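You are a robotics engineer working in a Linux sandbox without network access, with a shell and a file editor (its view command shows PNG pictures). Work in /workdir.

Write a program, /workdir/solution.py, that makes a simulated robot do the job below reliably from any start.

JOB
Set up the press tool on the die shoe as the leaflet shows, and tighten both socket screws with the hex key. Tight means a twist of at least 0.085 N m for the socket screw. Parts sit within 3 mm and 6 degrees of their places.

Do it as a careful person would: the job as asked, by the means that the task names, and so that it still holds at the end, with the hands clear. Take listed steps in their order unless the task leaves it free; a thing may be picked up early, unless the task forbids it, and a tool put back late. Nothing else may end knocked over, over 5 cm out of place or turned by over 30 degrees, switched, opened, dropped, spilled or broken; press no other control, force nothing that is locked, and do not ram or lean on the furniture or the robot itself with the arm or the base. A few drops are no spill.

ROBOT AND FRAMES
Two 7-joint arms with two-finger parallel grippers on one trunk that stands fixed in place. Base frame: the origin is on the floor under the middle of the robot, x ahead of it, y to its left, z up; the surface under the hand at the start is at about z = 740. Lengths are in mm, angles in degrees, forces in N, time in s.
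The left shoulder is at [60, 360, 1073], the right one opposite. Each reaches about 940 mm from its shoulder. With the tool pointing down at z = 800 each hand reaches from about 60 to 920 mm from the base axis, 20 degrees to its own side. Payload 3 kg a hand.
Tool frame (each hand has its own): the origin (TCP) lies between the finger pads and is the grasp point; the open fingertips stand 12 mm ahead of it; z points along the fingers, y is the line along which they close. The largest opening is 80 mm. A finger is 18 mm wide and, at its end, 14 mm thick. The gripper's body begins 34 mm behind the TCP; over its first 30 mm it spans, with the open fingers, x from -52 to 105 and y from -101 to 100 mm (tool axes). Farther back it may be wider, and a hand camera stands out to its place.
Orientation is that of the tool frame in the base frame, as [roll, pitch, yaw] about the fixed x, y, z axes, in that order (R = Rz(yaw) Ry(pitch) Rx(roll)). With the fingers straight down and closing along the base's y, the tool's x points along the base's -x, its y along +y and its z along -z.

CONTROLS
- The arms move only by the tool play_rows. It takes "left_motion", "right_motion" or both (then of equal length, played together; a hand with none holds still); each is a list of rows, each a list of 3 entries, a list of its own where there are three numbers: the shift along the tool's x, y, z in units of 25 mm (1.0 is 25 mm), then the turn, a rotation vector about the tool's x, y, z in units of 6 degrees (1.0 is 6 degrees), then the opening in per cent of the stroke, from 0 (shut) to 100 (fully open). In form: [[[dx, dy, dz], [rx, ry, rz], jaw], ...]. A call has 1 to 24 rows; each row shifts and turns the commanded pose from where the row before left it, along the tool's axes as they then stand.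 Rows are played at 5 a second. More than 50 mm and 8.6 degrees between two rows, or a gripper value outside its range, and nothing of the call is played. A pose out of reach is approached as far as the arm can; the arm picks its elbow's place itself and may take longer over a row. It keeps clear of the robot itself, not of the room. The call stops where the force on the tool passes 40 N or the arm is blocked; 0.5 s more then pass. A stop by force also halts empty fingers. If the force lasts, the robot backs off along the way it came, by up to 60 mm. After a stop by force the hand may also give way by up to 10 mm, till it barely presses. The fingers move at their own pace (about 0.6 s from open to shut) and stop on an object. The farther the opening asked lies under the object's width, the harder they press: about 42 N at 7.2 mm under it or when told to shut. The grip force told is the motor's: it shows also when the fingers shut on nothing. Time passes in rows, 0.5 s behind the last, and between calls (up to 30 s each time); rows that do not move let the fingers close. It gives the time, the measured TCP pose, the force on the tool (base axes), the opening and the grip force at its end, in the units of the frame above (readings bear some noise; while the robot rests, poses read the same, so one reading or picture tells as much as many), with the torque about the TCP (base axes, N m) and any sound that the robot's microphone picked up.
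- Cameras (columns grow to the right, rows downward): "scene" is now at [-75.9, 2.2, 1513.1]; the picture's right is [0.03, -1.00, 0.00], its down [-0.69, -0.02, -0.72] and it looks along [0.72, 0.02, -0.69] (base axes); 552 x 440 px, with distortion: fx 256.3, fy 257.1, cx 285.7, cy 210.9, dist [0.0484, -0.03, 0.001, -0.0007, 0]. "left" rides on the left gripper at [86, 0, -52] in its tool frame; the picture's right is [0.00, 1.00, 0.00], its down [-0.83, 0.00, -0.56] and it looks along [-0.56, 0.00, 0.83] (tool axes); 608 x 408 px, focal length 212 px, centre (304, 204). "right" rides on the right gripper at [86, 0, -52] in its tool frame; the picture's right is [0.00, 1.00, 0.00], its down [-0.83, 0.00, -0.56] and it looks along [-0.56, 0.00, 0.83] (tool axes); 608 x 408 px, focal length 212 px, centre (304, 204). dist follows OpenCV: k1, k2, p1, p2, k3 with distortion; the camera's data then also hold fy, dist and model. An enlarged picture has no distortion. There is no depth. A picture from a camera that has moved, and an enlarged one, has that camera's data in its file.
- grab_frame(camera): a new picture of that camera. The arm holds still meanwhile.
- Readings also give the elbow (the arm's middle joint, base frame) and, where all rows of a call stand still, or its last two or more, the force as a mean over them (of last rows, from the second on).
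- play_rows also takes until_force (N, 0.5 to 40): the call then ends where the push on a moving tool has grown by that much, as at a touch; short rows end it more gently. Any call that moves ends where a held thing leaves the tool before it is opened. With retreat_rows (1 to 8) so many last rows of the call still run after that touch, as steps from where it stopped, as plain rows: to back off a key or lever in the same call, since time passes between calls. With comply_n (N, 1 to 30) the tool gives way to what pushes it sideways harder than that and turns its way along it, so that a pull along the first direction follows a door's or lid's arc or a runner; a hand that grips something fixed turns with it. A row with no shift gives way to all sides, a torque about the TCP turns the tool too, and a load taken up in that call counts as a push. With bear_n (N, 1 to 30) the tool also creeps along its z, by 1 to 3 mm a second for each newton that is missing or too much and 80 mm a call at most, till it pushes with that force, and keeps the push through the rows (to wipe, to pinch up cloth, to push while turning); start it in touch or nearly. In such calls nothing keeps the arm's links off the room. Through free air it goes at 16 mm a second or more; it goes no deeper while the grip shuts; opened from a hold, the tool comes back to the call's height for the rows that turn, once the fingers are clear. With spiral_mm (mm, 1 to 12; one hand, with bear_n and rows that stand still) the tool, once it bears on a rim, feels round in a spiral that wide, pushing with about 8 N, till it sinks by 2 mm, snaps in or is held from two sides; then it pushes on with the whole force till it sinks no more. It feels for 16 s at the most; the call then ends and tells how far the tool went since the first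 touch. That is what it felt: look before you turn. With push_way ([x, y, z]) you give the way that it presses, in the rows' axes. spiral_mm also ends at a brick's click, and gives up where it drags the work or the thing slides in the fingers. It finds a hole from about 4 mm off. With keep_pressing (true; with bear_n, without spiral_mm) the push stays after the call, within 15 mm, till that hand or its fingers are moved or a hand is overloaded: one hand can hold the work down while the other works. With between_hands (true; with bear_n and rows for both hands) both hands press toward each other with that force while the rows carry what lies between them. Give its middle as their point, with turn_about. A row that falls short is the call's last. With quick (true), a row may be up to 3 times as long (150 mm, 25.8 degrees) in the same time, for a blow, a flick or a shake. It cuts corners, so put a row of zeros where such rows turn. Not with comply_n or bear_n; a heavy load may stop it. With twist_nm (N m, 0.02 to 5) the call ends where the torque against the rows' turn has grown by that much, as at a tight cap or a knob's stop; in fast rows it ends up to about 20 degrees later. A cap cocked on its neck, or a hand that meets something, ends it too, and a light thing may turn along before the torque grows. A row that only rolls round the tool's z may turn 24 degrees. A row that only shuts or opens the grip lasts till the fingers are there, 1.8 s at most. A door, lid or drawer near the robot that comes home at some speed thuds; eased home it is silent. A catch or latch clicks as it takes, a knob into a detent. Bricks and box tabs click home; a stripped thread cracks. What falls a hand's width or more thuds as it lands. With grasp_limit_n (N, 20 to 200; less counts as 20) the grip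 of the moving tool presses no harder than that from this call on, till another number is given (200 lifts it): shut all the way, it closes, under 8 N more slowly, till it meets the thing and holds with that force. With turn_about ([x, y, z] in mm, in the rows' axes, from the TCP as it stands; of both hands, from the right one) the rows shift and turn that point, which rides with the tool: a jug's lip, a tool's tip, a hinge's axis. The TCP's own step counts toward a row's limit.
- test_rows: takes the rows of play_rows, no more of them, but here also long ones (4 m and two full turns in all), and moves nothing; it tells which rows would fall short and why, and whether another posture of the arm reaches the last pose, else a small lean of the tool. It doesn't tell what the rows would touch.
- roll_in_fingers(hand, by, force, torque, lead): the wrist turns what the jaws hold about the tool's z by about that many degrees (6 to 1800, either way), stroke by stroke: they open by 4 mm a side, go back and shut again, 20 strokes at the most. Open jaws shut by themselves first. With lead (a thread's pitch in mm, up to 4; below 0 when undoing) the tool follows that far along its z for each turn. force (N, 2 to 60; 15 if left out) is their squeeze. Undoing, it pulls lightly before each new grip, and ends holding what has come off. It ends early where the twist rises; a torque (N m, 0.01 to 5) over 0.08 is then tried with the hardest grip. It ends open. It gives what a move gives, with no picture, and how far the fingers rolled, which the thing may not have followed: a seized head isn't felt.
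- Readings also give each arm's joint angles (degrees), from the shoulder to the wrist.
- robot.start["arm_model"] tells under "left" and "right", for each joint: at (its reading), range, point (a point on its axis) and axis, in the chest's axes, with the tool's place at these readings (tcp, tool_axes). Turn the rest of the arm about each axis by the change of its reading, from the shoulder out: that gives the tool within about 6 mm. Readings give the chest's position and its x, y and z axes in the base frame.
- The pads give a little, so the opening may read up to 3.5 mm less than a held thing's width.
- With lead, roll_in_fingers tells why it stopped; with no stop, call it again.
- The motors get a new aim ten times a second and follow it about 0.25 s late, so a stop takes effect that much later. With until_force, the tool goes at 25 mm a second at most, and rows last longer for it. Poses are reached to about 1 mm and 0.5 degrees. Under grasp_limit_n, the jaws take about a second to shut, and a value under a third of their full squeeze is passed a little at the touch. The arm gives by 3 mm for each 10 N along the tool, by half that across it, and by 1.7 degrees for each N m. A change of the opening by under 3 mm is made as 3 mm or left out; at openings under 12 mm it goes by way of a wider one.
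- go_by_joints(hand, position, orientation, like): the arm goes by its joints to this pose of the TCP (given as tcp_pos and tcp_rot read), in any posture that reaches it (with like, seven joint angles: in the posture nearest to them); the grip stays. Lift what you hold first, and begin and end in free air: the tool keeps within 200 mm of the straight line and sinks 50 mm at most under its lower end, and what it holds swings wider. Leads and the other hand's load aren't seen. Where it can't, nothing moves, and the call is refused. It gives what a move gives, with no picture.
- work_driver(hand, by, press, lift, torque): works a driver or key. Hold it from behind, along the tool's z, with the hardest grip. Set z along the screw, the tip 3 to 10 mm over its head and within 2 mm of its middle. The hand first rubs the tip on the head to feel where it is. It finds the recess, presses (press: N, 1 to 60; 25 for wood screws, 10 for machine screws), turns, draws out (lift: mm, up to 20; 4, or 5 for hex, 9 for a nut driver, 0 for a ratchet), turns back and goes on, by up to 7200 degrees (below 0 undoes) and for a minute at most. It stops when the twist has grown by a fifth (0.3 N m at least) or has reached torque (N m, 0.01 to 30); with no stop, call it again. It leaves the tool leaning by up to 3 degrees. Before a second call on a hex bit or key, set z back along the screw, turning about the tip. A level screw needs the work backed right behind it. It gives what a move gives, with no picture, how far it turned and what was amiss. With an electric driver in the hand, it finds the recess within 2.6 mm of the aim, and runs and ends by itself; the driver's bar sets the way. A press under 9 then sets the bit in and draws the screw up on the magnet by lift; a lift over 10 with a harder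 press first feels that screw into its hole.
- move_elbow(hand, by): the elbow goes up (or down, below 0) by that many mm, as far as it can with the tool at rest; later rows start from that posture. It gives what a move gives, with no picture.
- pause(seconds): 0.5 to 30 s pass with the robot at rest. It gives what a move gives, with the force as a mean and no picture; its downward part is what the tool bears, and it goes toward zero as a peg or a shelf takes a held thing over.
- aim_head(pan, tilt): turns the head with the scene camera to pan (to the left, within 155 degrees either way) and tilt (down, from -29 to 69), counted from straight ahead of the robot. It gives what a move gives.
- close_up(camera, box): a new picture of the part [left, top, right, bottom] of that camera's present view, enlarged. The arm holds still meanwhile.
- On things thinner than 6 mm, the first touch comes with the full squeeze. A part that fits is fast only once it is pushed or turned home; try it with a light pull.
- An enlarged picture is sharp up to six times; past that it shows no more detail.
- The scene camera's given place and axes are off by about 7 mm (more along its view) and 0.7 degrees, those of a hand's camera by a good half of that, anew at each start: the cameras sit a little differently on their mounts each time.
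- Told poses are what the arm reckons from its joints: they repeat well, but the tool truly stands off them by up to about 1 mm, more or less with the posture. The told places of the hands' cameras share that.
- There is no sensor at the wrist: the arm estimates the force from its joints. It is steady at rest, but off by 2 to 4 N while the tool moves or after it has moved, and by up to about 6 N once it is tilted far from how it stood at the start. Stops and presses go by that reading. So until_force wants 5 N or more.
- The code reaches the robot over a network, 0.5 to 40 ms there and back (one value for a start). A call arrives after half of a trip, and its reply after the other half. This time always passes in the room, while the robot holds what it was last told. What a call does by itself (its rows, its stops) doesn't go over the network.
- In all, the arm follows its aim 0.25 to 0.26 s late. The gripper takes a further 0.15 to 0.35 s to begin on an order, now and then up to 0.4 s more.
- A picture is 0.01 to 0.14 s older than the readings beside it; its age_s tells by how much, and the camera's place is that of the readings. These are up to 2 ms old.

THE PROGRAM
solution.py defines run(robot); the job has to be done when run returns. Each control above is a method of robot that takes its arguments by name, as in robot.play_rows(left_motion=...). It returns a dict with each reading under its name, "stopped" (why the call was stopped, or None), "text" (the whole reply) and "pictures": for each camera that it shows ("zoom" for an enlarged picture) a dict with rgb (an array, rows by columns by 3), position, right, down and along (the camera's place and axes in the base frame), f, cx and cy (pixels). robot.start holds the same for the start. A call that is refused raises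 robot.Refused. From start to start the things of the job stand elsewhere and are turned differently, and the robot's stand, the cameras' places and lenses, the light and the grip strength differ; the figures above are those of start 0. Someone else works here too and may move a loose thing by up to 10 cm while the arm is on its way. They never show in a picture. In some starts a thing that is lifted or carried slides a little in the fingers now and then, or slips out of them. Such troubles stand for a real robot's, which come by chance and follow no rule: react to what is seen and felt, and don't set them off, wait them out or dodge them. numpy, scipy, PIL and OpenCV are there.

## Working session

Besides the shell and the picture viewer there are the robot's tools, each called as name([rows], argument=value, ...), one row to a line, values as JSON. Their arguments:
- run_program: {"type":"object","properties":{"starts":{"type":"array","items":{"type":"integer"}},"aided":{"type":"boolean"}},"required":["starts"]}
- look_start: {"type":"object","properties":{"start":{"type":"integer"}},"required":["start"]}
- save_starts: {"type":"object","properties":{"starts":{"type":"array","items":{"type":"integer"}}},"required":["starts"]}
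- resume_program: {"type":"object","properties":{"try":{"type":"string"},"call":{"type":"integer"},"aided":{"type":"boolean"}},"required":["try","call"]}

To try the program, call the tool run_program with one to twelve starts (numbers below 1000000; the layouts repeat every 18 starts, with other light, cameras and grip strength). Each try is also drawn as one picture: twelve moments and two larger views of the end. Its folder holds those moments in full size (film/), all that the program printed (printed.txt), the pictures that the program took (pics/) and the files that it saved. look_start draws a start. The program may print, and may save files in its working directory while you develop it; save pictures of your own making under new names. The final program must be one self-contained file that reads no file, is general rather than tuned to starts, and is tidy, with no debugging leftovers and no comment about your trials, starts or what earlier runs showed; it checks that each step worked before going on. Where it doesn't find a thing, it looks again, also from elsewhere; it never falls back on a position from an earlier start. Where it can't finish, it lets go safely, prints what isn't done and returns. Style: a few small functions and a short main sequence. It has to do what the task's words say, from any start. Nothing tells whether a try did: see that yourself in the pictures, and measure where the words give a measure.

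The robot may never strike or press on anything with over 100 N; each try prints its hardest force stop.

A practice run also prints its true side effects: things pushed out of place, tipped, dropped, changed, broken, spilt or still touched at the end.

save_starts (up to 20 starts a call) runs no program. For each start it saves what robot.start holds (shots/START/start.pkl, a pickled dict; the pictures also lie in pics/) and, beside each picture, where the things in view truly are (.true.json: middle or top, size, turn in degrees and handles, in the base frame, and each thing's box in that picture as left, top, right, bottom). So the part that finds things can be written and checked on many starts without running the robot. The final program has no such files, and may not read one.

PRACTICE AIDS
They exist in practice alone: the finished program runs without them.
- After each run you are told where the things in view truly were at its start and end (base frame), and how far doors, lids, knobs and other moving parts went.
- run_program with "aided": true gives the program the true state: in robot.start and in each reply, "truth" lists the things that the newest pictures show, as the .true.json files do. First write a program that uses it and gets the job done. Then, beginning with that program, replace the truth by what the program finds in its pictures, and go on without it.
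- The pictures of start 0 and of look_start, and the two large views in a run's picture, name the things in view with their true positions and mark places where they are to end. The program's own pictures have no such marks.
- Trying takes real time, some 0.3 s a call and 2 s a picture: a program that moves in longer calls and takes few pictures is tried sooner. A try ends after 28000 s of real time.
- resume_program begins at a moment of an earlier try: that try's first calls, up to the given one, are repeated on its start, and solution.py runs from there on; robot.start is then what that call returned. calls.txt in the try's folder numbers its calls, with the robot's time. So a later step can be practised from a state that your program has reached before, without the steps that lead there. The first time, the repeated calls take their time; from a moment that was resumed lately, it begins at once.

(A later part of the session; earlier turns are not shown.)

```bash
cd /workdir && sed -n 1,420p dev/p3_job.py
```

```text
# ---- The job

class Thing(namedtuple('Thing', 'part pose score')):
    """A part as it was last seen."""

    @property
    def upright(self):
        return self.pose[4] == 90

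    @property
    def lying(self):
        return self.part is FALLEN_KEY or self.part.shape.round and not self.upright

    @property
    def top(self):
        return self.pose[:3] + UP * (self.part.shape.width if self.lying else self.part.shape.height) / 2

    @property
    def blocks(self):
        length, width = self.part.shape[:2]
        shank = [(*self.top + 25 * UP, 0, 22, 22)] if self.part is SHANK_PLATE else []
        return [(*self.top, self.pose[3], width if self.upright else length, width)] + shank

    @property
    def neck(self):
        """How far from its middle toward its foot a lying part is taken, so that its top stays free for the other hand."""
        return 42 if self.part is FALLEN_KEY else max(0, self.part.hold + 11 - self.part.shape.length / 2)


def standing(part, top):
    """The pose of a round part that stands with its top at the point."""
    return np.r_[top - UP * part.shape.height / 2, 0, 90]


def headings(arm, part):
    """The yaws from which the hand looks at a part's guide. At the last one it puts the part in, clear of the leaflet."""
    turns = [45, 0] if part is PIN else [0] if part is SHANK_PLATE else [0, 90] if part.hole else [90]
    return arm.shoe[3] - 90 - arm.sign * np.array(turns)


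class Cell:
    """The two arms and what they know: the loose things, what is built so far, where a part was last lost,
    the mirages (seen things that the fingers did not get) and the holes emptied by the present step."""

    def __init__(self, robot):
        self.left, self.right = self.arms = Arm(robot, 'left'), Arm(robot, 'right')
        self.busy, self.lost, self.first_views, self.tight = self.right, None, {}, False
        self.things, self.built, self.mirages, self.emptied = [], [], [], []

    def other(self, arm):
        return self.left if arm is self.right else self.right

    def park(self, arm):
        home = np.array([560., 480. * arm.sign, 1030.])
        if np.linalg.norm(arm.pos - home) > 20:
            arm.travel(home, -45 * arm.sign, CLEAR + 60)

    def use(self, arm):
        """Makes room for this arm."""
        self.busy = arm
        self.park(self.other(arm))
        arm.unwind()
        return arm

    def ground(self, things=(), fixed=FIXED):
        blocks = [(*self.busy.site(x, y, 0)[:2], top, self.busy.shoe[3], *size) for x, y, top, *size in fixed]
        return Ground(sum((thing.blocks for thing in [*self.built, *things] if thing.score > SURE and not thing.lying), blocks))

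    def obstacles(self):
        return self.ground(self.things, FIXED + LEAFLET)

    def find_shoe(self):
        for x, y in (540, 0), (560, -200), (560, 180), (400, 0):
            self.use(self.right).travel(np.array([x, y, 1050.]), 0)
            shoe, match = fit([self.right.look()], SHOE, [x + 100, y, SHOE_TOP, 90, 0], [200, 220, 0, 10, 0], .8)
            note('shoe', shoe, match)
            if match > SURE:
                break
        else:
            raise Failure('the die shoe is not in sight')
        for arm in self.arms:
            self.use(arm).travel(shoe[:3] + [-20, 0, 200], 0)
            calibrate(arm, shoe)
        for y in 240, 0, -235:
            self.first_views[self.right.shoe[1] + y] = self.survey(self.right.site(-38, y, 0))

    def buried(self, thing):
        """Whether a lying part would reach into the shoe or a board, whose edges can look like one."""
        across = turn([0, 0, thing.pose[3]])[:, 1] * min(3.5, thing.part.shape.width / 2 - 2.5)
        beside = self.ground().at(thing.pose[:3] + np.array([across, -across])).max()
        return thing.lying and beside > thing.top[2] and abs(thing.pose[4]) < 15

    def remember(self, things):
        """Notes the things that show best, unless another one is there, or a plate's hole, or the leaflet."""
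        for thing in sorted(things, key=lambda thing: -thing.score):
            x, y = thing.pose[:2] - self.right.shoe[:2]
            if x > 115 - 25 * (y > -135) or thing.upright and thing.top[2] < self.ground(self.things).at(thing.pose) + 4:
                continue
            others = self.things + self.built + [t for t in self.mirages[:-1] if t.upright == thing.upright]
            if all(np.linalg.norm((t.pose - thing.pose)[:2 if thing.upright else 3]) > 10 for t in others):
                self.things.append(thing)

    def fallen(self, views, part, ground, area):
        """Where the part may have come to rest: aslant in a hole, or where the first pictures showed no such thing."""
        found = [hit for pitch in {0, 90 * part.shape.round}
                 for hit in search(views, part.tints, part.shape, ground, area, pitch, 0)]
        found = [(pose, match) for pose, match in found if match > .12 + fit_lying(
            self.first_views[min(self.first_views, key=lambda y: abs(y - pose[1]))], part.shape, pose, [1, 1, 2, 1, 2], .4)[1]]
        if part is HANDLE:
            keys = [Thing(FALLEN_KEY, *fit_lying(views, FALLEN_KEY.shape, np.r_[pose[:3], pose[3] + 90, 0], [2, 2, 4, 3, 70]))
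                    for pose, _ in found]
            keys += [Thing(HANDLE, *fit(views, part.shape, np.r_[screw.top + 87 * UP, 90, 0], [18, 18, 5, 90, 10], .4))
                     for screw in self.built[-2:]]
            return [key._replace(score=.6 * key.score) for key in keys]    # the plates' edges half fit its plain outline
        for mouth in [self.right.site(*PLAN[len(self.built)][1:], part.mouth)] * bool(part.hole) + self.emptied[:2]:
            if (abs(mouth[:2] - area[0]) < area[1]).all():
                found.append(fit_leaning(views, part.shape, mouth - 2 * UP))
        return [Thing(part, pose, match) for pose, match in found if pose[4] == 90 or abs(pose[4]) < 83]

    def survey(self, centre, missing=None):
        """Looks at the place from four sides and notes what stands there, and where a missing part may have fallen."""
        arm = self.use(self.left if centre[1] > self.right.shoe[1] + 80 else self.right)
        centre, half, views = np.r_[min(centre[0], arm.shoe[0] - 20), centre[1], BOARD + 25], np.array([180, 140, 10]), []
        arm.jaw = 80.
        for yaw in np.array([90, 0, -90, -180]) * arm.sign:
            arm.travel(centre + turn([0, 0, yaw]) @ [-25, 0, 200], yaw)
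            views.append(arm.look(centre, half))
        self.things = [thing for thing in self.things if (abs(thing.pose[:2] - centre[:2]) > half[:2] - 5).any()]
        ground, area = self.ground(), (centre[:2], half[:2])
        lifts = {part: -part.sunk for part, _, _ in PLAN[len(self.built):]} | {HANDLE: 66}
        least = {missing: LIKELY, HANDLE: 1.5 * SURE}
        things = []
        for part, lift in lifts.items():
            found = search(views, part.tints, above(part.shape, -lift), ground, area, 90 * part.shape.round, lift)
            things += [Thing(part, pose, match) for pose, match in found if match > least.get(part, SURE)]
        if missing:
            ground = self.ground(self.things + [thing for thing in things if thing.part.tints != missing.tints])
            things += [thing for thing in self.fallen(views, missing, ground, area) if thing.score > LIKELY]
        self.remember(things)
        note('survey', centre, missing and [(t.pose.round().tolist(), round(float(t.score), 2)) for t in self.things if t.part.name == missing.name], len(self.things))
        return views

    def candidates(self, part):
        """The things that may be such a part: the known one or those where one was lost, then everywhere, twice over."""
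        racks = [(-38, y) for y in ((240, 0, -235) if part in PLATES else (-235, 0, 240))]
        places = racks + [(-180, -130), (-180, 130), (-180, -390), (-80, 60), (-80, -200), (-80, 300)]
        first, self.lost = self.lost, None
        for i, centre in enumerate([first] + [self.right.site(x, y, 0) for x, y in places]):
            if i > 6:
                self.mirages = []
            if centre is not None:
                self.survey(centre, part)
            things = [thing for thing in self.things if thing.part.name == part.name]
            things.sort(key=lambda thing: -thing.score - (thing.lying and thing.score > SURE)
                        - (first is not None and np.linalg.norm(thing.pose[:2] - first[:2]) < 50))
            yield from things[:1 if centre is None else 4]

    def ways(self, arm, thing):
        """The ways to close the fingers on a thing from above: TCP, yaw, the width between them, and how much it is liked."""
        part, (length, width), axis = thing.part, thing.part.shape[:2], axis_of(thing.pose)
        tcp, ground = thing.top + UP * (12 - part.hold), self.ground(self.things)
        if thing.upright:
            yield from ((tcp, yaw, width, -abs(arm.wrap(yaw) + 90 * arm.sign) / 100) for yaw in range(0, 360, 5))
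        elif part is SHANK_PLATE:
            yield from ((thing.top + 21 * UP, yaw, 20, -abs(arm.wrap(yaw)) / 100) for yaw in thing.pose[3] + np.array([90, -90]))
        elif not thing.lying:
            for yaw in thing.pose[3] + np.array([0, 180]):
                yield tcp + 5 * (part in PLATES) * down(yaw)[:, 0], yaw, width, -abs(arm.wrap(yaw) + 45 * arm.sign) / 100
        else:
            if part is FALLEN_KEY:    # by its handle, for when there is no room at the shaft
                for angle, aside in (0, 0), (180, 0), *product((90, -90), (22, -22)):
                    yaw = thing.pose[3] + angle
                    yield thing.pose[:3] + 6 * UP + aside * down(yaw)[:, 0], yaw, 22 if aside else 66, -6
            backs = [thing.neck, 70] if part is FALLEN_KEY else [thing.neck] + [-40, 40] * (part is PILLAR)
            backs += [np.sign(axis[2]) * (8 - length / 2)] if abs(axis[2]) > .25 and part.shape.round else []
            for back, angle, side in product(backs, ANGLES, (0, -1, 1)):
                yaw, sin, cos = thing.pose[3] + angle, abs(np.sin(np.radians(angle))), abs(np.cos(np.radians(angle)))
                aside = side * max(3, (12.5 if cos > .5 else 10.5) - width / 2)
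                tcp = thing.pose[:3] - axis * back * (cos > .5) + aside * down(yaw)[:, 0]
                tcp[2] = np.clip(ground.at(tcp) + 12.7, tcp[2] + 3, tcp[2] + 9)
                span = min(length * sin + width * cos, (22 * sin + width) / cos)
                if span < 66 and length * sin * cos < 30 and thing.pose[2] + abs(axis[2]) * length / 2 < tcp[2] + 30:
                    yield tcp, yaw, span, -3 * (angle > 0) - 2 * (back != thing.neck) - 2 * abs(side) - 4 * sin - 8 * sin * cos

    def grasps(self, arm, thing):
        """The ways (TCP, yaw, opening) to take the thing, those with the most room for the hand first."""
        points, rated = self.obstacles().around(thing.pose, (150, 150), 2).reshape(-1, 3), []
        for (tcp, yaw, width, liking), spare in product(self.ways(arm, thing), (14, 8, 4)):
            gap = room(points, tcp, yaw, width + spare) if arm.turns_to(yaw) else -np.inf
            if gap > (-60 if thing.part in PLATES else -20):
                rated.append((min(gap, 2) * 8 + min(gap, 6) + spare / 4 + liking, tcp, yaw, width + spare))
        note('grasps', [round(r[0]) for r in sorted(rated, key=lambda grasp: -grasp[0])[:3]])
        return [grasp[1:] for grasp in sorted(rated, key=lambda grasp: -grasp[0])]

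    def inspect(self, arm, thing, yaw, height):
        """Looks at the thing from two places, steeply if it lies, and returns it as it is seen now."""
        shape, views = thing.part.shape, []
        half = abs(axis_of(thing.pose)) * shape.length / 2 + shape.width / 2 + 9
        beside = -55 * np.sign(down(yaw)[0, 1] + .01)
        for offset in ((-40, 45, 0), (-40, -45, 0)) if thing.lying else ((0, beside, 0), (0, 0, 0)):
            spot = thing.pose[:3] + down(yaw) @ offset
            arm.travel(np.r_[spot[:2], max(arm.clear(spot), height)], yaw)
            if not any(offset) and height < arm.pos[2] - 3:
                arm.lower(np.r_[spot[:2], height], 8)
            views.append(arm.look(thing.pose[:3], half))
        if not thing.upright:
            seen = [Thing(thing.part, *fit_lying(views, shape, thing.pose, [4, 4, 4, 35 if thing.part is HANDLE else 6, 7]))]
            if thing.lying:
                level = self.ground().at(thing.pose) + shape.width / 2 - shape.slope / 5
                rest = np.r_[thing.pose[:2], level, seen[0].pose[3], shape.slope]
                flat = Thing(thing.part, *fit_lying(views, shape, rest, [7, 7, 0, 90 if shape.length < 31 else 6, 0]))
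                seen = [flat] if flat.score > seen[0].score - .08 else seen
        else:
            seen = [Thing(part, *fit(views, above(part.shape, part.sunk), standing(part, thing.top), [5, 5, 4, 0, 0]))
                    for part in ([PIN, SCREW] if thing.part in (PIN, SCREW) and thing.top[2] < CLEAR else [thing.part])]
        note('inspect', thing.pose, [(t.part.name, t.pose.round(1).tolist(), round(float(t.score), 2)) for t in seen])
        best = max(seen, key=lambda thing: thing.score)
        still_there = score(views[1:], above(best.part.shape, best.part.sunk * best.upright), best.pose[None], .3)[0] > .1
        return best._replace(score=best.score * (still_there and not self.buried(best)))

    def way_out(self, arm, thing, ground, points):
        """The shift that slides a thing to where the fingers have the most room round it; lengthwise for one that can roll."""
        (length, width), heading = thing.part.shape[:2], thing.pose[3]
        grid = np.mgrid[-1:1:9j, -1:1:3j, :1].reshape(3, -1).T
        body = thing.pose[:3] + grid * [length / 2 - 2, width / 2 - 3, 0] @ down(heading).T

        def merit(shift):
            spot = np.r_[(thing.pose[:3] + shift)[:2], ground.at(body + shift).max() + thing.top[2] - thing.pose[2]]
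            near, moved = points[(abs(points - spot) < 160).all(1)], thing._replace(pose=np.r_[spot, heading, 0])
            space = max([room(near, tcp, yaw, span + 10) for tcp, yaw, span, _ in self.ways(arm, moved)] + [-30])
            blocked = (ground.at(np.linspace(body, body + shift, 12)) > thing.pose[2]).mean()
            far = np.linalg.norm(shift) / 30 + np.linalg.norm(spot - arm.site(-130, 0, 0)) / 20
            return 2 * min(4, space) - 2000 * blocked - far

        angles = [0, 180] if thing.part is PILLAR else [0, 25, -25, 180, 155, 205] if thing.lying else range(0, 360, 30)
        shifts = [way * turn([0, 0, heading + angle])[:, 0] for way in (20, 45, 70, 100, 140) for angle in angles]
        shifts = [shift for shift in shifts if arm.reaches(thing.top + shift) and thing.pose[0] + shift[0] > arm.shoe[0] - 190]
        return max(shifts, key=merit, default=0 * UP)

    def drag(self, arm, thing):
        """Draws a thing that leaves the fingers no room to a freer place, with the shut fingertips."""
        ground = self.obstacles()
        points = ground.around(thing.pose, (300, 300), 3).reshape(-1, 3)
        shift = self.way_out(arm, thing, ground, points)
        grips = [(thing.top + 12 * UP + side * down(yaw)[:, 0], yaw)
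                 for yaw in thing.pose[3] + np.array([90, -90]) for side in (0, -4, 4, -7, 7) if arm.turns_to(yaw)]
        spot, yaw = max(grips, key=lambda g: min(3, *(room(points, g[0] + share * shift, g[1], 0) for share in (0, .5, 1))))
        note('drag', shift, spot, yaw)
        arm.jaw = 0.
        arm.travel(np.r_[spot[:2], arm.clear(spot)], yaw)
        arm.lower(spot - 7 * UP, 5)
        arm.play(arm.rows(arm.point + shift, arm.yaw, 0, 6), bear_n=7)
        arm.rise(CLEAR + 20)

    def take(self, arm, thing, grasps):
        """Lowers the open hand round the thing, in another way if it meets something, and grips."""
        height, tried = arm.pos[2], []
        for tcp, yaw, opening in grasps:
            if len(tried) > 3 or any(np.linalg.norm(tcp - t) < 1 and opening > o - 8 for t, o in tried):
                continue
            note('grasp', arm.side, tcp, yaw, opening)
            tried.append((tcp, opening))
            arm.jaw = opening
            if abs(arm.wrap(yaw) - arm.yaw) > 12:
                arm.rise(arm.clear(tcp))
            arm.move([*tcp[:2], arm.pos[2]], yaw)
            short = arm.lower(tcp, 8)
            note('short %.1f' % short)
            if short < max(3, thing.part.hold - 3 if thing.part in PLATES else thing.lying * thing.part.shape.width / 2 - 1.5):
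                break
            arm.rise(height)
        else:
            if not thing.upright:
                self.mirages += [thing] * thing.lying
                self.drag(arm, thing)
            raise Trouble(f'the fingers meet something beside the {thing.part.name}')
        arm.grip(0)
        length, width = thing.part.shape[:2]
        if arm.width < (2 if thing.lying else max(2, opening - 20)):
            self.mirages.append(thing)
            raise Trouble(f'the fingers did not get the {thing.part.name}')
        arm.held = min(arm.width, 4.5) if thing.lying else arm.width
        arm.load = np.maximum(width, length * (np.ones(2) if thing.lying else abs(axis_of(thing.pose) @ arm.rot)[:2])) / 2
        centred = thing.upright or thing.part is SHANK_PLATE    # by the groove in the pads
        arm.tip = arm.rot.T @ (2 * thing.pose[:3] - thing.top - arm.pos) * [not centred, 0, 1]

    def pick(self, part, takers):
        """Finds a loose part of the kind and grips it. Returns the arm and the thing as it lies."""
        def effort(arm, thing):
            passing = 100 * takers.get(self.other(arm), 10) if thing.lying else 1000 * (arm not in takers)
            return np.linalg.norm(arm.outward(thing.top)) + (passing if arm.reaches(thing.top) else 5000)

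        for thing in self.candidates(part):
            arm = self.use(min(self.arms, key=lambda arm: effort(arm, thing)))
            self.things = [t for t in self.things if t is not thing]
            for _, yaw, arm.jaw in self.grasps(arm, thing)[:1]:
                thing = self.inspect(arm, thing, yaw, thing.top[2] + 50)
                if thing.part.name == part.name and thing.score > (LIKELY if thing.lying else SURE):
                    if thing.upright and part.sunk:
                        self.emptied.append(np.r_[thing.pose[:2], BOARD])
                    self.take(arm, thing, self.grasps(arm, thing))
                    return arm, thing
                self.things += [thing] * int(thing.score > SURE)
        raise Failure(f'the {part.name} is not in sight')

    def carry(self, arm, goal, yaw, sag=0.):
        """Takes what the hand holds to over the goal: low over the ground, and by the open bench in front of the shoe."""
        ground, yaw, front = self.obstacles(), arm.wrap(yaw), np.r_[min(goal[0], arm.shoe[0] - 100), goal[1:]]
        corners = np.vstack([ground.route(arm.point, front, min(arm.load) + 18, arm.shoe), goal])
        marks = np.r_[0, np.linalg.norm(np.diff(corners[:, :2], axis=0), axis=1).cumsum()]
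        count = int(max(marks[-1] / 16, np.linalg.norm(arm.angles(goal, yaw) - arm.angles()) / 6)) + 2
        path = np.stack([np.interp(np.linspace(0, marks[-1], count), marks, values) for values in corners.T], 1)
        lean = max(arm.lean(point, arm.tip[2]) for point in corners)
        boxes = np.vstack([hand(arm.width) - [arm.tip[0], arm.tip[0], 0, 2 * lean - arm.tip[2]], [-arm.load[0], *arm.load, -sag]])
        for point, heading in zip(path, np.linspace(arm.yaw, yaw, count)):
            beside, under = gaps(point, heading, boxes, ground.around(point, (150, 150), 3).reshape(-1, 3))
            point[2] += 9 - under[beside < 10].min()
        ahead = np.arange(count) - np.arange(count)[:, None]
        path[:, 2] = (path[:, 2] - np.maximum(0, np.maximum(22 * (ahead - 1), -8 * (ahead + 1)))).max(1)
        note('carry', corners[:, :2].round().tolist(), (path[:, 2] - ground.at(path)).round().astype(int).tolist())
        arm.rise(path[0, 2], 7)
        if arm.point[2] > path[0, 2] + 8:
            arm.lower(path[0], 10)
        if not arm.play(arm.through(path[1:], yaw)):
            raise Trouble('the hand met something on its way')

    def set_down(self, arm, thing):
        """Puts what the hand holds on the free bench in front of the shoe, where both arms reach it."""
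        spot = arm.site(-142, 0, BENCH - SHOE_TOP)
        square = 90 * round((arm.yaw - thing.pose[3]) / 90) - 90 * (thing.part is FALLEN_KEY)
        yaw = square if thing.lying else headings(arm, thing.part)[-1]
        self.carry(arm, spot, yaw, 0 if thing.upright else abs(axis_of(thing.pose)[2]) * thing.part.shape.length / 2)
        arm.lower(spot + 8 * UP)
        arm.lower(spot - 3 * UP, 5, 2)
        note('set down', arm.point)
        self.things.append(Thing(thing.part, np.r_[arm.point + thing.top - thing.pose[:3], 90, 90 * thing.upright], 1.))
        self.lost = None if thing.upright else arm.point
        arm.grip(min(80, arm.width + 14))
        arm.rise(CLEAR + 20)

    def hand_over(self, giver, thing):
        """Turns a part that was lying upright and lets the other hand take it by its top."""
        taker, part, yaw = self.other(giver), thing.part, -90 * giver.sign
        tilt = np.degrees(np.arccos(-axis_of(thing.pose) @ giver.rot[:, 2]))
        spot = giver.site(-150, 0, max(160, 112 - giver.tip[0]))
        self.carry(giver, spot, yaw, 5)
        giver.tip = giver.tip - [0, 0, part.shape.width / 2]
        giver.move(spot, yaw)
        giver.move(spot, yaw, tilt)
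        taker.unwind()
        thing = Thing(HANDLE, np.r_[spot, 0, 0], 1.) if part is FALLEN_KEY else Thing(part, np.r_[spot, 0, 90], 1.)
        heading = 0 if part is FALLEN_KEY else -yaw
        taker.jaw = thing.part.shape.width + 14
        taker.travel(thing.top + [0, -80 * giver.sign, 90], heading, CLEAR + 150)
        seen = self.inspect(taker, thing, heading, thing.top[2] + 65)
        if seen.score < .2:
            raise Trouble(f'the {part.name} does not show in the {giver.side} hand')
        heading += ((seen.pose[3] + 90) % 180 - 90) * (part is FALLEN_KEY)
        thing = thing._replace(pose=np.r_[seen.top - UP * thing.part.shape.height / 2, seen.pose[3:]])
        self.take(taker, thing, [(thing.top + UP * (12 - part.hold), heading, taker.jaw)])
        giver.grip(part.shape.width + 14)
        giver.move(giver.point - 90 * giver.rot[:, 2], yaw, tilt)
        giver.move(giver.point + [0, 130 * giver.sign, 60], yaw)
        return self.use(taker)

    def fetch(self, part, takers):
        """Returns one of the takers (the arms that can put it in, each with its lean) once it holds the part upright."""
        for _ in range(5):
            arm, thing = self.pick(part, takers)
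            if arm in takers and not thing.lying and (part not in PLATES or abs(thing.pose[4]) < 5):
                return arm
            by_its_neck = axis_of(thing.pose) @ arm.rot[:, 0] < -.975 and arm.tip[0] < 2 - thing.neck
            if thing.lying and by_its_neck and self.other(arm) in takers:
                return self.hand_over(arm, thing)
            self.set_down(arm, thing)
        raise Trouble(f'no arm got hold of the {part.name}')

    def sight(self, arm, part, mouth, touched):
        """Looks at the held part and its hole from two sides. Corrects the tip for sliding; returns where the hole is."""
        shape, shots = part.shape, []
        for heading in headings(arm, part):
            arm.move(mouth + 16 * UP, heading)
            half = [12, 12, shape.length / 2 + 18] if shape.round else [30, 80, 10]
            shots.append((arm.look(arm.point + UP * (shape.height / 2 - 10 * shape.round), np.array(half)), arm.rot))
        guess = np.r_[down() @ arm.tip + UP * shape.height / 2, 0, 90 * shape.round]
        foot = shape._replace(edges=shape.edges[shape.edges[:, 0] < 20 - shape.length / 2])
        outline, spans = (foot, [7 * touched, 1, 0, 0, 0]) if shape.round else (shape, [9, 1, 4, 1, 9])
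        pose, match = fit(arm.in_hand(shots[-1][0]), outline, guess, spans)
        note('in hand', down() @ (pose[:3] - UP * shape.height / 2), arm.tip, pose[3:], '%.2f' % match)
        if match > (SURE if shape.round else .42) and part is not SHANK_PLATE:
            arm.tip = down() @ (pose[:3] - UP * shape.height / 2) * [1, 0, 1]
        if not part.hole:
            return mouth
        views = [View(v.rgb, v.pos - np.clip(pose[1], -.6, .6) * rot[:, 1], v.axes, v.f, v.centre) for v, rot in shots]
        hole, match = fit(views, ring(part.hole), np.r_[mouth, 0, 0], [2, 2, 1.5, 0, 0])
        note('hole', hole[:3] - mouth, '%.2f' % match)
        return hole[:3] if match > .4 and np.linalg.norm(hole[:3] - mouth) < 4 else mouth

    def feel(self, arm, part, aim, taps):
        """Taps round the aim, and tells whether the foot of the held part has sunk into its guide."""
        level = aim[2]
        for tap in taps * (1 if part.hole else 2):
            for height, force in (9, 10), (3, 8), (-9, 5):
                arm.lower(aim + arm.rot @ [*tap, 0] + height * UP, force, 3)
            if part in BUTTONS:
                arm.stay(6, bear_n=13, comply_n=2)
            note('tap', tap, arm.point - aim)
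            if arm.point[2] < level - (3 if part in BUTTONS else 5):
                return True
            level = np.clip(arm.point[2], level, aim[2] + 2)
        return False

    def find_thread(self, arm, aim):
        """Touches the shank plate for its height, puts the screw through it, and tells whether it has sunk into the thread."""
        arm.lower(aim + [-7, 0, 3], 8, 3)
        arm.stay(6, bear_n=4)
        note('ref', arm.point - aim)
        arm.tip = arm.tip + UP * (arm.point[2] - aim[2])
```

```bash
cd /workdir && sed -n 420,640p dev/p3_job.py; cat dev/wrap.py; cat dev/t0.py; diff dev/bak/c13/p3_job.py dev/p3_job.py
```

```text
        arm.tip = arm.tip + UP * (arm.point[2] - aim[2])
        arm.rise(aim[2] + 9, 5)
        if not self.feel(arm, SCREW, aim, TAPS):
            return False
        arm.lower([*arm.point[:2], aim[2] - 20], 5, 3)
        if arm.rub(aim[2] - 17.4):
            return True
        arm.rise(aim[2], 4)
        return False

    def insert(self, arm, part, x, y):
        """Puts the held part into its hole or over the pillars, and lets go."""
        mouth, end = arm.site(x, y, part.mouth), arm.site(x, y, part.foot + (8 if part is SPRING else -1))[2]
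        self.carry(arm, mouth, headings(arm, part)[0])
        for attempt in range(3):
            aim = self.sight(arm, part, mouth, attempt > 0)
            if self.find_thread(arm, aim) if part is SCREW else self.feel(arm, part, aim, TAPS if attempt else TAPS[:1]):
                break
            arm.tip = arm.tip + UP * max(arm.point[2] - aim[2], 0 if part in BUTTONS else -5)
            arm.rise(mouth[2] + 16, 8)
        else:
            raise Trouble(f'the {part.name} does not go in')
        if part is not SCREW and arm.lower([*arm.point[:2], end], step=4) > 2 and part is not SPRING:
            arm.stay(8, bear_n=17 if part.foot < 0 else 6, comply_n=2)
            if part in PUNCHES:    # its tip may stand beside the stripper plate's hole
                arm.rub(end + 3)
        note('end', arm.point - aim, '%.1f' % (arm.point[2] - end))
        arm.grip(arm.width + 12)
        arm.rise(CLEAR + 20)

    def placed(self, arm, part, x, y):
        """The part as it is seen in its guide, or None."""
        shape, views, way = part.shape, [], part.mouth - part.foot
        guess = np.r_[arm.site(x, y, part.foot + shape.height / 2 + way / 2), arm.shoe[3], 90 * shape.round]
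        top, hidden = Thing(part, guess, 0).top, way if part.hole else 0
        shown = shape.height - hidden
        arm.jaw = 60.
        for aside in -35, 35:
            arm.travel(np.r_[top[:2] + [-50, aside], max(CLEAR, top[2] + 60)], 0)
            views.append(arm.look(top - UP * shown / 2, np.r_[(16, 16) if shape.round else (30, 78), (shown + way) / 2 + 6]))
        spans = [6, 6, way / 2 + 10, 0, 0] if part is SCREW else [2, 2, way / 2 + 3] + ([0, 0] if shape.round else [1, 6])
        thing = Thing(part, *fit(views, above(shape, hidden) if shape.round else shape, guess, spans))
        note('placed', thing.pose - guess + [0, 0, way / 2, 0, 0], '%.2f' % thing.score)
        near = np.linalg.norm(thing.pose[:2] - guess[:2]) < 1.5 * spans[0] and thing.pose[2] > guess[2] - spans[2]
        return thing._replace(score=1.) if near and thing.score > (LIKELY if part is SCREW else SURE) else None

    def press(self, arm, thing):
        """Pushes the part home with the shut fingertips."""
        arm.jaw = 0.
        arm.travel(np.r_[thing.top[:2], max(CLEAR, thing.top[2] + 45)], headings(arm, thing.part)[-1])
        arm.lower(thing.top + 6 * UP, step=4)
        for force in (12, 22, 30) if thing.part in BUTTONS else (10,):
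            arm.stay(7, bear_n=force, comply_n=2)
        note('press', arm.pos - thing.top - 12.3 * UP)
        arm.stay(3, bear_n=1)
        arm.rise(CLEAR + 20)

    def seated(self, arm, part, x, y):
        """The part once it sits at its place, or None if it isn't there. One that stands proud is pushed home or put in anew."""
        for allowed in 1.5, 1.5, 2.5:
            thing = self.placed(self.use(arm), part, x, y)
            if thing is None:
                return None
            slant = 0 if thing.upright else 40 * abs(axis_of(thing.pose)[2]) - .5
            off = thing.top - arm.site(x, y, part.foot + part.shape.height)
            if np.linalg.norm(off) < allowed + 1 if part is SCREW else off[2] + slant < allowed:
                return thing
            if part in (SCREW, *PUNCHES):    # it has missed the hole in the plate below
                self.take(arm, thing, self.grasps(arm, thing))
                arm.move(arm.point - off * [1, 1, 0], step=2)
                self.insert(arm, part, x, y)
            else:
                self.press(arm, thing)
        raise Failure(f'the {part.name} does not go home')

    def let_go(self):
        """Puts down whatever the hands hold and lifts them clear. Notes where to look for it."""
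        self.lost = self.busy.pos
        for arm in self.other(self.busy), self.busy:
            with suppress(Trouble):
                if arm.held:
                    arm.travel(arm.site(-135, 40 * arm.sign, CLEAR - SHOE_TOP), arm.yaw)
                    arm.lower(np.r_[arm.point[:2], BENCH - 3], 5)
                    self.lost = arm.point
            with suppress(Trouble):
                if arm.jaw == 0:
                    arm.grip(min(80, arm.width + 12))
                    arm.rise(arm.pos[2] + 30)
                arm.rise(CLEAR + 20)

    @contextmanager
    def attempt(self, part):
        """Lets go safely if what is tried with the part goes wrong."""
        try:
            yield
        except Trouble as trouble:
            print(f'{part.name}: {trouble}; looking again')
            self.let_go()

    def install(self, part, x, y):
        leans = {arm: arm.lean(arm.site(x, y, part.mouth), part.shape.height) for arm in self.arms}
        takers = {arm: lean for arm, lean in leans.items() if lean <= max(min(leans.values()), 8 if part is SCREW else 2.5)}
        self.mirages, self.emptied, near = [], [], False
        for _ in range(17):
            with self.attempt(part):
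                thing = near and self.seated(self.busy if self.busy in takers else self.other(self.busy), part, x, y)
                if thing:
                    self.things = [t for t in self.things if np.linalg.norm(t.top - thing.top) > 10]
                    self.built, self.lost = self.built + [thing], None
                    return
                try:
                    self.insert(self.fetch(part, takers), part, x, y)
                    self.lost = self.busy.pos
                finally:
                    near |= np.linalg.norm((self.busy.pos - self.busy.site(x, y, 0))[:2]) < 30
        raise Failure(f'the {part.name} could not be fitted')

    def find_tip(self, arm):
        """Measures where the key's tip hangs, as it can swing and slide between the pads. Returns the picture.
        The tip has to hang beside its hole: it doesn't show against a dark one."""
        view = arm.look(arm.pos + arm.rot @ [0, 0, 52], np.array([30, 30, 58]))
        pose, match = fit(arm.in_hand(view), KEY_TIP, np.r_[down() @ arm.tip * [1, 0, 1], 0, 90], [14, 1, 5, 0, 0])
        note('tip', down() @ pose[:3], '%.2f' % match)
        if match > .5 and abs(pose[1]) < 1.5:
            arm.tip = down() @ pose[:3]
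        return view

    def draw_out(self, arm, height):
        """Lifts the key out of a socket. It binds while it is twisted, so it is eased back into its play first."""
        for spin in -5, -3, 7, -10:
            arm.play([(-UP / 2, spin / 2 * UP)] * 2 + [(0 * UP, 0 * UP)])
            if arm.play(arm.rows(np.r_[arm.point[:2], height], arm.yaw, 0, 4), until_force=9):
                return
            note('binds', arm.point)
        raise Trouble('the key sticks in the screw')

    def take_key(self, arm, heads):
        """Grips the key. If it has dropped into a socket, sets it upright there and draws it out."""
        self.fetch(HANDLE, {arm: 0}).tip[2] += 87
        for head in heads:
            if np.linalg.norm(arm.point - head) < 25:
                arm.move([*head[:2], arm.point[2]], step=3)
                self.draw_out(arm, head[2] + 19)

    def stroke(self, arm, head):
        """Sets the key into the screw head and turns it by up to four flats. Returns the head's place and whether it resisted."""
        out = arm.outward(head)
        start = np.degrees(np.arctan2(out[1], out[0])) + 170
        if abs(arm.point[:2] - arm.shoe[:2]).max() > 60:
            self.carry(arm, head, start)
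        beside = head + np.r_[(arm.shoe[:2] - head[:2]) / 4, 17]
        arm.travel(beside, start, beside[2] if np.linalg.norm(arm.point[:2] - head[:2]) < 9 else SHOE_TOP + 105)
        pose, match = fit([self.find_tip(arm)], above(SCREW.shape, 24.5), standing(SCREW, head), [2, 2, 0, 0, 0])
        note('head', pose[:2] - head[:2], '%.2f' % match)
        head = pose[:3] + 15 * UP if match > SURE else head
        arm.move(head + 6 * UP)
        arm.lower(head - 10 * UP, 5, 3)
        if abs(arm.tip[0]) > 1:
            arm.play(arm.rows(arm.point, arm.yaw - 61, 0, 9), bear_n=5, twist_nm=.3)
            arm.tip[0] = 0
            arm.play(arm.rows(np.r_[head[:2], arm.point[2]], arm.yaw, 0, 1))
        resisted = not arm.play([(0 * UP, 12.3 * UP)] * round((arm.yaw - start + 246) / 12.3), bear_n=5, twist_nm=.3)
        note('stroke', '%.1f>%.1f' % (head[2] - SHOE_TOP - SOCKET, arm.point[2] - SHOE_TOP), arm.point[:2] - head[:2], resisted, '%.0f' % (start - arm.yaw), arm.width)
        depth = (head[2] - arm.point[2]) * (np.linalg.norm((head - arm.point)[:2]) < 3)
        self.draw_out(arm, head[2] + 19)
        return head - UP * max(0, depth - SOCKET), resisted and depth > SOCKET - 2

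    def put_back(self, arm, home, yaw):
        """Stands the key in its holder again."""
        self.carry(arm, home, yaw)
        arm.move(home + 16 * UP + 10 * arm.rot[:, 1])
        hole, match = fit([self.find_tip(arm)], ring(HANDLE.hole), np.r_[home, 0, 0], [2.5, 2.5, 0, 0, 0])
        note('holder', hole[:3] - home, match)
        if not self.feel(arm, HANDLE, hole[:3] if match > SURE else home, TAPS):
            raise Trouble('it does not go into its holder')
        arm.lower([*arm.point[:2], home[2] - 22], step=4)
        note('key back', arm.point - home)
        arm.grip(34)
        arm.rise(CLEAR + 60)

    def tighten(self):
        """Runs both screws down by turns, so that the shank plate stays level, and puts the key back."""
        arm, key = self.right, next(self.candidates(HANDLE), None)
        if key is None:
            raise Failure('the hex key is not in sight')
        heads, stops, i = [thing.top for thing in self.built if thing.part is SCREW], [0, 0], 1
        for _ in range(60):
            try:
                if not arm.held:
                    self.take_key(arm, heads)
                if self.tight:
                    return self.put_back(arm, np.r_[key.pose[:2], BOARD], (key.pose[3] + 45) % 180 - 45)
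                heads[i], resisted = self.stroke(arm, heads[i])
                stops[i] = (stops[i] + 1) * resisted
                self.tight = min(stops) >= 2
                if stops[1 - i] <= stops[i] and (resisted or heads[i][2] < heads[1 - i][2] - 1.2):
                    i = 1 - i
            except Trouble as trouble:
                print(f'hex key: {trouble}; trying again')
                if not arm.held:
                    self.let_go()
        raise Failure('the hex key is not back in its holder' if self.tight else 'the screws did not get tight')


def run(robot):
    cell = Cell(robot)
    try:
        cell.find_shoe()
        for step in PLAN:
            cell.install(*step)
        cell.tighten()
        if not cell.seated(cell.right, SHANK_PLATE, 0, 0):
            raise Failure('the shank plate no longer shows at its place')
        print('The press tool is set up and both screws are tight.')
    except (Failure, Trouble, robot.Refused) as trouble:
        rest = [f'fit the {part.name}' for part, _, _ in PLAN[len(cell.built):]] + ['tighten the screws'] * (not cell.tight)
        print(f'Not finished: {trouble}. Steps left: {", ".join(rest) or "none"}.')
        cell.let_go()
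    for arm in cell.arms:
        with suppress(Trouble):
            cell.park(arm)


# ==== dev wrapper
import pickle, contextlib, sys, time, traceback
np.set_printoptions(precision=2, suppress=True, linewidth=200)
G = dict(wall={}, t0=time.time(), calls=0, t=0, views=[], states={}, truth=[], last=None)
def note(*a): print('  ', G['calls'], *a, flush=True)
class Spy:
    def __init__(s, r): s.r = r; s.start = r.start; s.Refused = r.Refused
    def __getattr__(s, k):
        def f(**kw):
            t0 = time.time(); rep = getattr(s.r, k)(**kw); G['wall'][k] = G['wall'].get(k, 0) + time.time() - t0; G['calls'] += 1; G['t'] = rep.get('t', G['t']); G['last'] = rep
            if k == 'close_up': G['truth'] = rep.get('truth', [])
            if rep.get('stopped') and not {'until_force', 'twist_nm'} & set(kw) or 'spiral_mm' in kw: note('STOP', str(rep['stopped'])[:150], rep['text'].split('head pan')[1].split('\n', 1)[1:] if 'spiral_mm' in kw else '')
            for side in 'left', 'right':
                q = rep.get(side + '_joint angles')
                if q and int(q[0] / 45) != G.get(side, 0): G[side] = int(q[0] / 45); note('q', side, q, rep[side + '_tcp_pos'])
            if 'out of reach' in rep.get('text', ''): note('SHORT', rep['text'].split('out of reach')[1][:150].split('\n')[0])
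            return rep
        return f
_look = Arm.look
def look(s, *a):
    v = _look(s, *a); tag = sys._getframe(1).f_code.co_name
    G['views'].append(dict(rgb=cv2.imencode('.jpg', v.rgb, [1, 97, cv2.IMWRITE_JPEG_SAMPLING_FACTOR, cv2.IMWRITE_JPEG_SAMPLING_FACTOR_444])[1], pos=v.pos, axes=v.axes, f=v.f, centre=v.centre,
        tag='%d %s' % (G['calls'], tag), tp=s.pos, tR=s.rot, truth=G['truth'], tip=s.tip, side=s.side))
    if s.held and G['truth']:
        t = min(G['truth'], key=lambda t: np.linalg.norm(t['centre'] - s.pos)); note('TRUE in hand', t['name'], (s.rot.T @ (t['centre'] - s.pos)).round(1), t['tilt'], 'w', s.width)
    return v
Arm.look = look
ALL = {p.name: p for p in list(globals().values())[::-1] if isinstance(p, Part)}
def snap(c):
    G['states'][G['calls']] = dict(arms=[{k: v for k, v in a.__dict__.items() if k != 'robot'} for a in c.arms],
        things=[(t.part.name, t.pose, t.score) for t in c.things], built=[(t.part.name, t.pose, t.score) for t in c.built])
def restore(robot, run, call, first=None):
    st = pickle.load(open('/workdir/runs/%s/log.pkl' % run, 'rb'))[-1]['states'][call]; c = Cell(robot); G['calls'] = call; G['last'] = robot.start
    for a, d in zip(c.arms, st['arms']): a.__dict__.update(d)
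    c.things, c.built = ([Thing(ALL[n], p, s) for n, p, s in st[k]] for k in ('things', 'built'))
    V = [View(cv2.imdecode(d['rgb'], 1), d['pos'], d['axes'], d['f'], d['centre']) for d in pickle.load(open('/workdir/runs/%s/log.pkl' % (first or run), 'rb'))[:-1] if 'survey' in d['tag']]
    ys = (240, -235) if int((first or run)[:3]) < 44 else (240, 0, -235)
    c.first_views = {c.right.shoe[1] + y: V[4 * i:4 * i + 4] for i, y in enumerate(ys)}
    return c
def step(f):
    def g(c, *a):
        snap(c); print('==', G['calls'], 't', G['t'], a and (a[0].name, *a[1:]), flush=True); return f(c, *a)
    return g
Cell.install, Cell.tighten = step(Cell.install), step(Cell.tighten)
job = run
def run(robot):
    with open('log.txt', 'w') as f, contextlib.redirect_stdout(f):
        try: job(Spy(robot))
        except Exception: traceback.print_exc(file=f)
        finally: print('END', G['calls'], G['t'], {k: int(v) for k, v in G['wall'].items()}, int(time.time() - G['t0'])); pickle.dump(G['views'] + [dict(states=G['states'])], open('log.pkl', 'wb'))
    print(''.join(l for l in open('log.txt') if l[0] not in ' =')[:1500], end='')
# ==== drop harness
import zlib
D = dict(left=0, n=None, rng=None, cap=10**9, name='')
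_take, _play, _survey = Cell.take, Arm.play, Cell.survey
def take(c, arm, thing, grasps):
    _take(c, arm, thing, grasps)
    if D['left'] and D['n'] is None and not thing.lying: D['n'] = int(D['rng'].integers(3, 48))
def play(s, rows, **o):
    if G['calls'] > D['cap']: D['cap'] = 10**9; raise Failure('HARNESS cap')
    if s.held and D['n'] is not None and not o:
        if len(rows) > D['n']:
            k, D['n'] = D['n'], None; D['left'] -= 1
            rows = (rows + [(0 * UP, 0 * UP)] * 3)[:k + 3]
            rows = [[list(np.divide(a, 25)), list(np.divide(b, 6)), 0 if i < k else min(100, (s.held + 12) / .8)] for i, (a, b) in enumerate(rows)][-24:]
            s.read(s.robot.play_rows(**{s.side + '_motion': rows})); note('DROP', s.point)
            s.held, s.tip = 0., np.zeros(3); raise Trouble('HARNESS drop')
        D['n'] -= len(rows)
    if not s.held: D['n'] = None
    return _play(s, rows, **o)
def survey(c, centre, fallen=None):
    n = len(G['views']); r = _survey(c, centre, fallen)
    if fallen: note('TRUTH', {(*t['centre'], t['yaw'], t['tilt']) for v in G['views'][n:] for t in v['truth'] if t['name'] == fallen.name})
    return r
Cell.take, Arm.play, Cell.survey = take, play, survey
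def steps(c, drops, last=17):
    D['rng'] = np.random.default_rng(zlib.crc32(c.right.shoe.tobytes()) + SEED)
    for step in PLAN[len(c.built):last]:
        D['left'] = drops(step[0]); D['cap'] = G['calls'] + 70 + 220 * D['left']
        try: c.install(*step)
        except (Failure, Trouble) as e:
            print('FAILED', step[0].name, e); D['cap'] = 10**9; c.let_go(); c.lost = None
            if step[0] in (PILLAR, SPRING, PUNCH_PLATE, SHANK_PLATE, SCREW): raise
            c.built.append(Thing(step[0], np.array([0, 0, 0, 0, 90.]), 0))
SEED = 0
112c112
<             keys = [Thing(FALLEN_KEY, *fit_lying(views, FALLEN_KEY.shape, np.r_[pose[:3], pose[3] + 90, 0], [2, 2, 2, 3, 35]))
---
>             keys = [Thing(FALLEN_KEY, *fit_lying(views, FALLEN_KEY.shape, np.r_[pose[:3], pose[3] + 90, 0], [2, 2, 4, 3, 70]))
171a172,175
>             if part is FALLEN_KEY:    # by its handle, for when there is no room at the shaft
>                 for angle, aside in (0, 0), (180, 0), *product((90, -90), (22, -22)):
>                     yaw = thing.pose[3] + angle
>                     yield thing.pose[:3] + 6 * UP + aside * down(yaw)[:, 0], yaw, 22 if aside else 66, -6
```

```bash
cd /workdir && for d in runs/055_* runs/056_*; do echo "$d: $(grep -v '^$' $d/printed.txt | sort | uniq -c | cut -c1-90 | tr '\n' '|' | tr -s ' ')"; done; cat /tmp/ts.py; cat dev/smoke.py | head -40; cat dev/t22.py
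```

```text
runs/055_start300:  1 The press tool is set up and both screws are tight.|
runs/055_start301:  1 The press tool is set up and both screws are tight.|
runs/055_start302:  1 The press tool is set up and both screws are tight.| 1 die spring: it slipped out of the fingers; looking again| 1 small die button: it slipped out of the fingers; looking again| 1 small die button: the fingers did not get the small die button; looking again|
runs/055_start303:  1 The press tool is set up and both screws are tight.| 1 stripper plate: the fingers did not get the stripper plate; looking again|
runs/055_start304:  1 The press tool is set up and both screws are tight.| 1 socket screw: it slipped out of the fingers; looking again|
runs/055_start305:  1 Not finished: the screws did not get tight. Steps left: tighten the screws.| 1 hex key: it slipped out of the fingers; trying again| 27 hex key: the fingers did not get the hex key; trying again| 1 socket screw: the socket screw does not go in; looking again|
runs/055_start309:  1 The press tool is set up and both screws are tight.| 1 die spring: it slipped out of the fingers; looking again| 3 guide pillar: it slipped out of the fingers; looking again| 1 small punch: it slipped out of the fingers; looking again| 1 socket screw: it slipped out of the fingers; looking again|
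runs/055_start312:  1 The press tool is set up and both screws are tight.| 1 punch plate: it slipped out of the fingers; looking again|
runs/055_start316:  1 The press tool is set up and both screws are tight.| 1 punch plate: it slipped out of the fingers; looking again| 1 shank plate: it slipped out of the fingers; looking again| 1 small punch: it slipped out of the fingers; looking again|
runs/055_start317:  1 The press tool is set up and both screws are tight.|
runs/056_start400:  1 The press tool is set up and both screws are tight.| 1 guide pillar: the guide pillar does not go in; looking again| 1 small punch: the small punch does not go in; looking again|
runs/056_start401:  1 The press tool is set up and both screws are tight.| 1 large punch: the large punch does not go in; looking again|
runs/056_start402:  1 The press tool is set up and both screws are tight.| 1 die spring: it slipped out of the fingers; looking again| 1 gauge pin: it slipped out of the fingers; looking again|
runs/056_start403:  1 Not finished: the hex key is not in sight. Steps left: tighten the screws.| 1 hex key: it slipped out of the fingers; trying again| 1 large punch: it slipped out of the fingers; looking again| 1 small punch: it slipped out of the fingers; looking again| 1 socket screw: it slipped out of the fingers; looking again|
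runs/056_start404:  1 The press tool is set up and both screws are tight.| 2 small die button: it slipped out of the fingers; looking again| 1 stripper plate: it slipped out of the fingers; looking again| 1 stripper plate: the fingers meet something beside the stripper plate; looking agai|
runs/056_start405:  1 The press tool is set up and both screws are tight.| 1 guide pillar: the guide pillar does not go in; looking again|
runs/056_start408:  1 The press tool is set up and both screws are tight.| 1 hex key: it does not go into its holder; trying again|
runs/056_start413:  1 The press tool is set up and both screws are tight.| 1 large punch: the large punch does not go in; looking again| 3 socket screw: the socket screw does not go in; looking again|
runs/056_start414:  1 The press tool is set up and both screws are tight.|
runs/056_start415:  1 The press tool is set up and both screws are tight.| 1 die spring: it slipped out of the fingers; looking again| 1 gauge pin: it slipped out of the fingers; looking again|
runs/056_start416:  1 The press tool is set up and both screws are tight.|
runs/056_start417:  1 The press tool is set up and both screws are tight.|
import re,sys,numpy as np,glob
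def nums(l): return np.array(re.findall(r'-?\d+\.\d*(?:e-?\d+)?',l),float)
for want in sys.argv[2:]:
  print('#',want)
  for f in sorted(glob.glob(f'/workdir/runs/{sys.argv[1]}*/log.txt')):
    cur=None; out=''
    for l in open(f):
        if l.startswith('=='):
            if cur and want in cur and out: print(f.split('start')[1][:3],out)
            cur=l; out=''
        elif ' in hand [' in l and 'TRUE' not in l: v=nums(l); out+=' |h%.1f,%.1f(%d)'%(v[0],v[1],v[-1]*100); k=0
        elif ' hole ' in l: v=nums(l); out+=' o%.1f,%.1f(%d) '%(v[0],v[1],v[-1]*100)
        elif ' tap ' in l:
            v=nums(l); out+='.' if v[-1]>-4.5 else 'IN%.1f,%.1f'%(v[2],v[3])
        elif ' rub ' in l: out+='r'
        elif ' end ' in l: v=nums(l); out+=' e%.1f,%.1f'%(v[0],v[1])
import sys, importlib.util, numpy as np, pickle, cv2
from scipy.spatial.transform import Rotation as R
def load(src,name):
    p=f'/tmp/{name}.py'; open(p,'w').write(src+'\ndef note(*a): pass\n'); s=importlib.util.spec_from_file_location(name,p); m=importlib.util.module_from_spec(s); s.loader.exec_module(m); return m
old=load(''.join(open(f'/workdir/dev/bak/{sys.argv[1]}/{p}').read() for p in ('p1_eye.py','p2_arm.py','p3_job.py')),'oldsol'); new=load(open('/workdir/solution.py').read(),'newsol')
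L=pickle.load(open('/workdir/runs/053_start203/log.pkl','rb')); PIC=[d for d in L[:-1] if 'survey' in d['tag']]
class Fake:
    class Refused(Exception): pass
    def __init__(s): s.p={'left':np.array([560.,480,1030]),'right':np.array([600.,-260,1030])}; s.r={k:np.diag([-1.,1,-1]) for k in s.p}; s.log=[]; s.start=s.rep()
    def rep(s):
        d={'stopped':None}
        for k in s.p: d.update({k+'_tcp_pos':s.p[k].copy(),k+'_tcp_rot':R.from_matrix(s.r[k]).as_euler('xyz',degrees=True),k+'_gripper_width':30.,k+'_ft_torque':[0,0,0],k+'_joint angles':[0]*7})
        return d
    def play_rows(s,**kw):
        for k in s.p:
            for a,b,j in kw.get(k+'_motion',[]): s.p[k]=s.p[k]+s.r[k]@np.array(a)*25; s.r[k]=s.r[k]@R.from_rotvec(np.array(b)*6,degrees=True).as_matrix()
        s.log.append(np.r_[s.p['left'],s.p['right']]); return s.rep()
    def close_up(s,camera,box):
        d=PIC[9]; return {'pictures':{'zoom':dict(rgb=cv2.imdecode(d['rgb'],1),right=d['axes'][:,0],down=d['axes'][:,1],along=d['axes'][:,2],f=d['f'],cx=d['centre'][0],cy=d['centre'][1])}}
def go(m):
    f=Fake(); c=m.Cell(f); out=[]
    for a in c.arms: a.shoe=np.array([688,-30,768,90.])
    V=[m.View(cv2.imdecode(d['rgb'],1),d['pos'],d['axes'],d['f'],d['centre']) for d in PIC]
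    c.first_views={-30+y:V[:4] for y in (240,0,-235)}
    for part,pose in (m.PIN,[640,-150,744,10,0]),(m.STRIPPER,[600,100,742.5,70,0]),(m.PILLAR,[560,-100,746,50,0]),(m.FALLEN_KEY,[560,-60,748,130,2]):
        t=m.Thing(part,np.array(pose,float),.5)
        for fn in (lambda:c.drag(c.right,t),lambda:out.append(c.inspect(c.right,t,0,800).pose),lambda:out.append(c.buried(t)),lambda:c.take(c.right,t,c.grasps(c.right,t)),lambda:c.set_down(c.right,t),lambda:c.take(c.right,t,c.grasps(c.right,t)),lambda:t.lying and c.hand_over(c.right,t),c.let_go):
            try: fn()
            except m.Trouble as e: print(e,end='; ')
    c.built=[m.Thing(m.SCREW,np.array([688,-30+y,836,0,90.]),1.) for y in (41,-41)]
    out+=[t.pose for p in (m.HANDLE,m.PIN) for t in c.fallen(V[8:12],p,c.ground(),(np.array([650,-265.]),np.array([180,140])))]
    print(); return np.concatenate([np.ravel(x) for x in f.log+out])
a,b=go(old),go(new); print(a.shape,b.shape,a.shape==b.shape and abs(a-b).max())
new.run(Fake())
# ==== drop harness
import zlib
D = dict(left=0, n=None, rng=None, cap=10**9, name='')
_take, _play, _survey = Cell.take, Arm.play, Cell.survey
def take(c, arm, thing, grasps):
    _take(c, arm, thing, grasps)
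    if D['left'] and D['n'] is None and not thing.lying: D['n'] = int(D['rng'].integers(3, 48))
def play(s, rows, **o):
    if G['calls'] > D['cap']: D['cap'] = 10**9; raise Failure('HARNESS cap')
    if s.held and D['n'] is not None and not o:
        if len(rows) > D['n']:
            k, D['n'] = D['n'], None; D['left'] -= 1
            rows = (rows + [(0 * UP, 0 * UP)] * 3)[:k + 3]
            rows = [[list(np.divide(a, 25)), list(np.divide(b, 6)), 0 if i < k else min(100, (s.held + 12) / .8)] for i, (a, b) in enumerate(rows)][-24:]
            s.read(s.robot.play_rows(**{s.side + '_motion': rows})); note('DROP', s.point)
            s.held, s.tip = 0., np.zeros(3); raise Trouble('HARNESS drop')
        D['n'] -= len(rows)
    if not s.held: D['n'] = None
    return _play(s, rows, **o)
def survey(c, centre, fallen=None):
    n = len(G['views']); r = _survey(c, centre, fallen)
    if fallen: note('TRUTH', {(*t['centre'], t['yaw'], t['tilt']) for v in G['views'][n:] for t in v['truth'] if t['name'] == fallen.name})
    return r
Cell.take, Arm.play, Cell.survey = take, play, survey
def steps(c, drops, last=17):
    D['rng'] = np.random.default_rng(zlib.crc32(c.right.shoe.tobytes()) + SEED)
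    for step in PLAN[len(c.built):last]:
        D['left'] = drops(step[0]); D['cap'] = G['calls'] + 70 + 220 * D['left']
        try: c.install(*step)
        except (Failure, Trouble) as e:
            print('FAILED', step[0].name, e); D['cap'] = 10**9; c.let_go(); c.lost = None
            if step[0] in (PILLAR, SPRING, PUNCH_PLATE, SHANK_PLATE, SCREW): raise
            c.built.append(Thing(step[0], np.array([0, 0, 0, 0, 90.]), 0))
SEED = 0
def key_drops(c, count):
    arm = c.right; snap(c); key = next(c.candidates(HANDLE)); heads = [t.top for t in c.built if t.part is SCREW]
    rng = np.random.default_rng(zlib.crc32(c.right.shoe.tobytes()) + SEED)
    home, yaw = np.r_[key.pose[:2], BOARD], (key.pose[3] + 45) % 180 - 45
    out = arm.outward(heads[1]); start = np.degrees(np.arctan2(out[1], out[0])) + 170
    for k in range(count):
        snap(c); print('== drop', k, G['calls'], flush=True); D['cap'] = G['calls'] + 300
        try:
            c.take_key(arm, heads); D['left'], D['n'] = 1, int(rng.integers(7, 36))
            c.carry(arm, heads[1], start); c.carry(arm, home, yaw)
        except Trouble as t: print('T', t); c.let_go()
        D['left'], D['n'] = 0, None; snap(c)
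        for _ in range(12):
            try:
                if not arm.held: c.take_key(arm, heads)
                c.put_back(arm, home, yaw); break
            except Trouble as t:
                print(' T', t)
                if not arm.held: c.let_go()
        else: raise Failure('no key')
        print('OK', k, G['calls'], flush=True)
        c.things, c.lost, c.mirages = [key], None, []
def job(robot):
    c = Cell(robot); c.find_shoe()
    try:
        for step in PLAN: c.install(*step)
        key_drops(c, 4)
    except (Failure, Trouble) as e: print('FAILED', G['calls'], e); D['cap'] = 10**9; snap(c); c.let_go()
```

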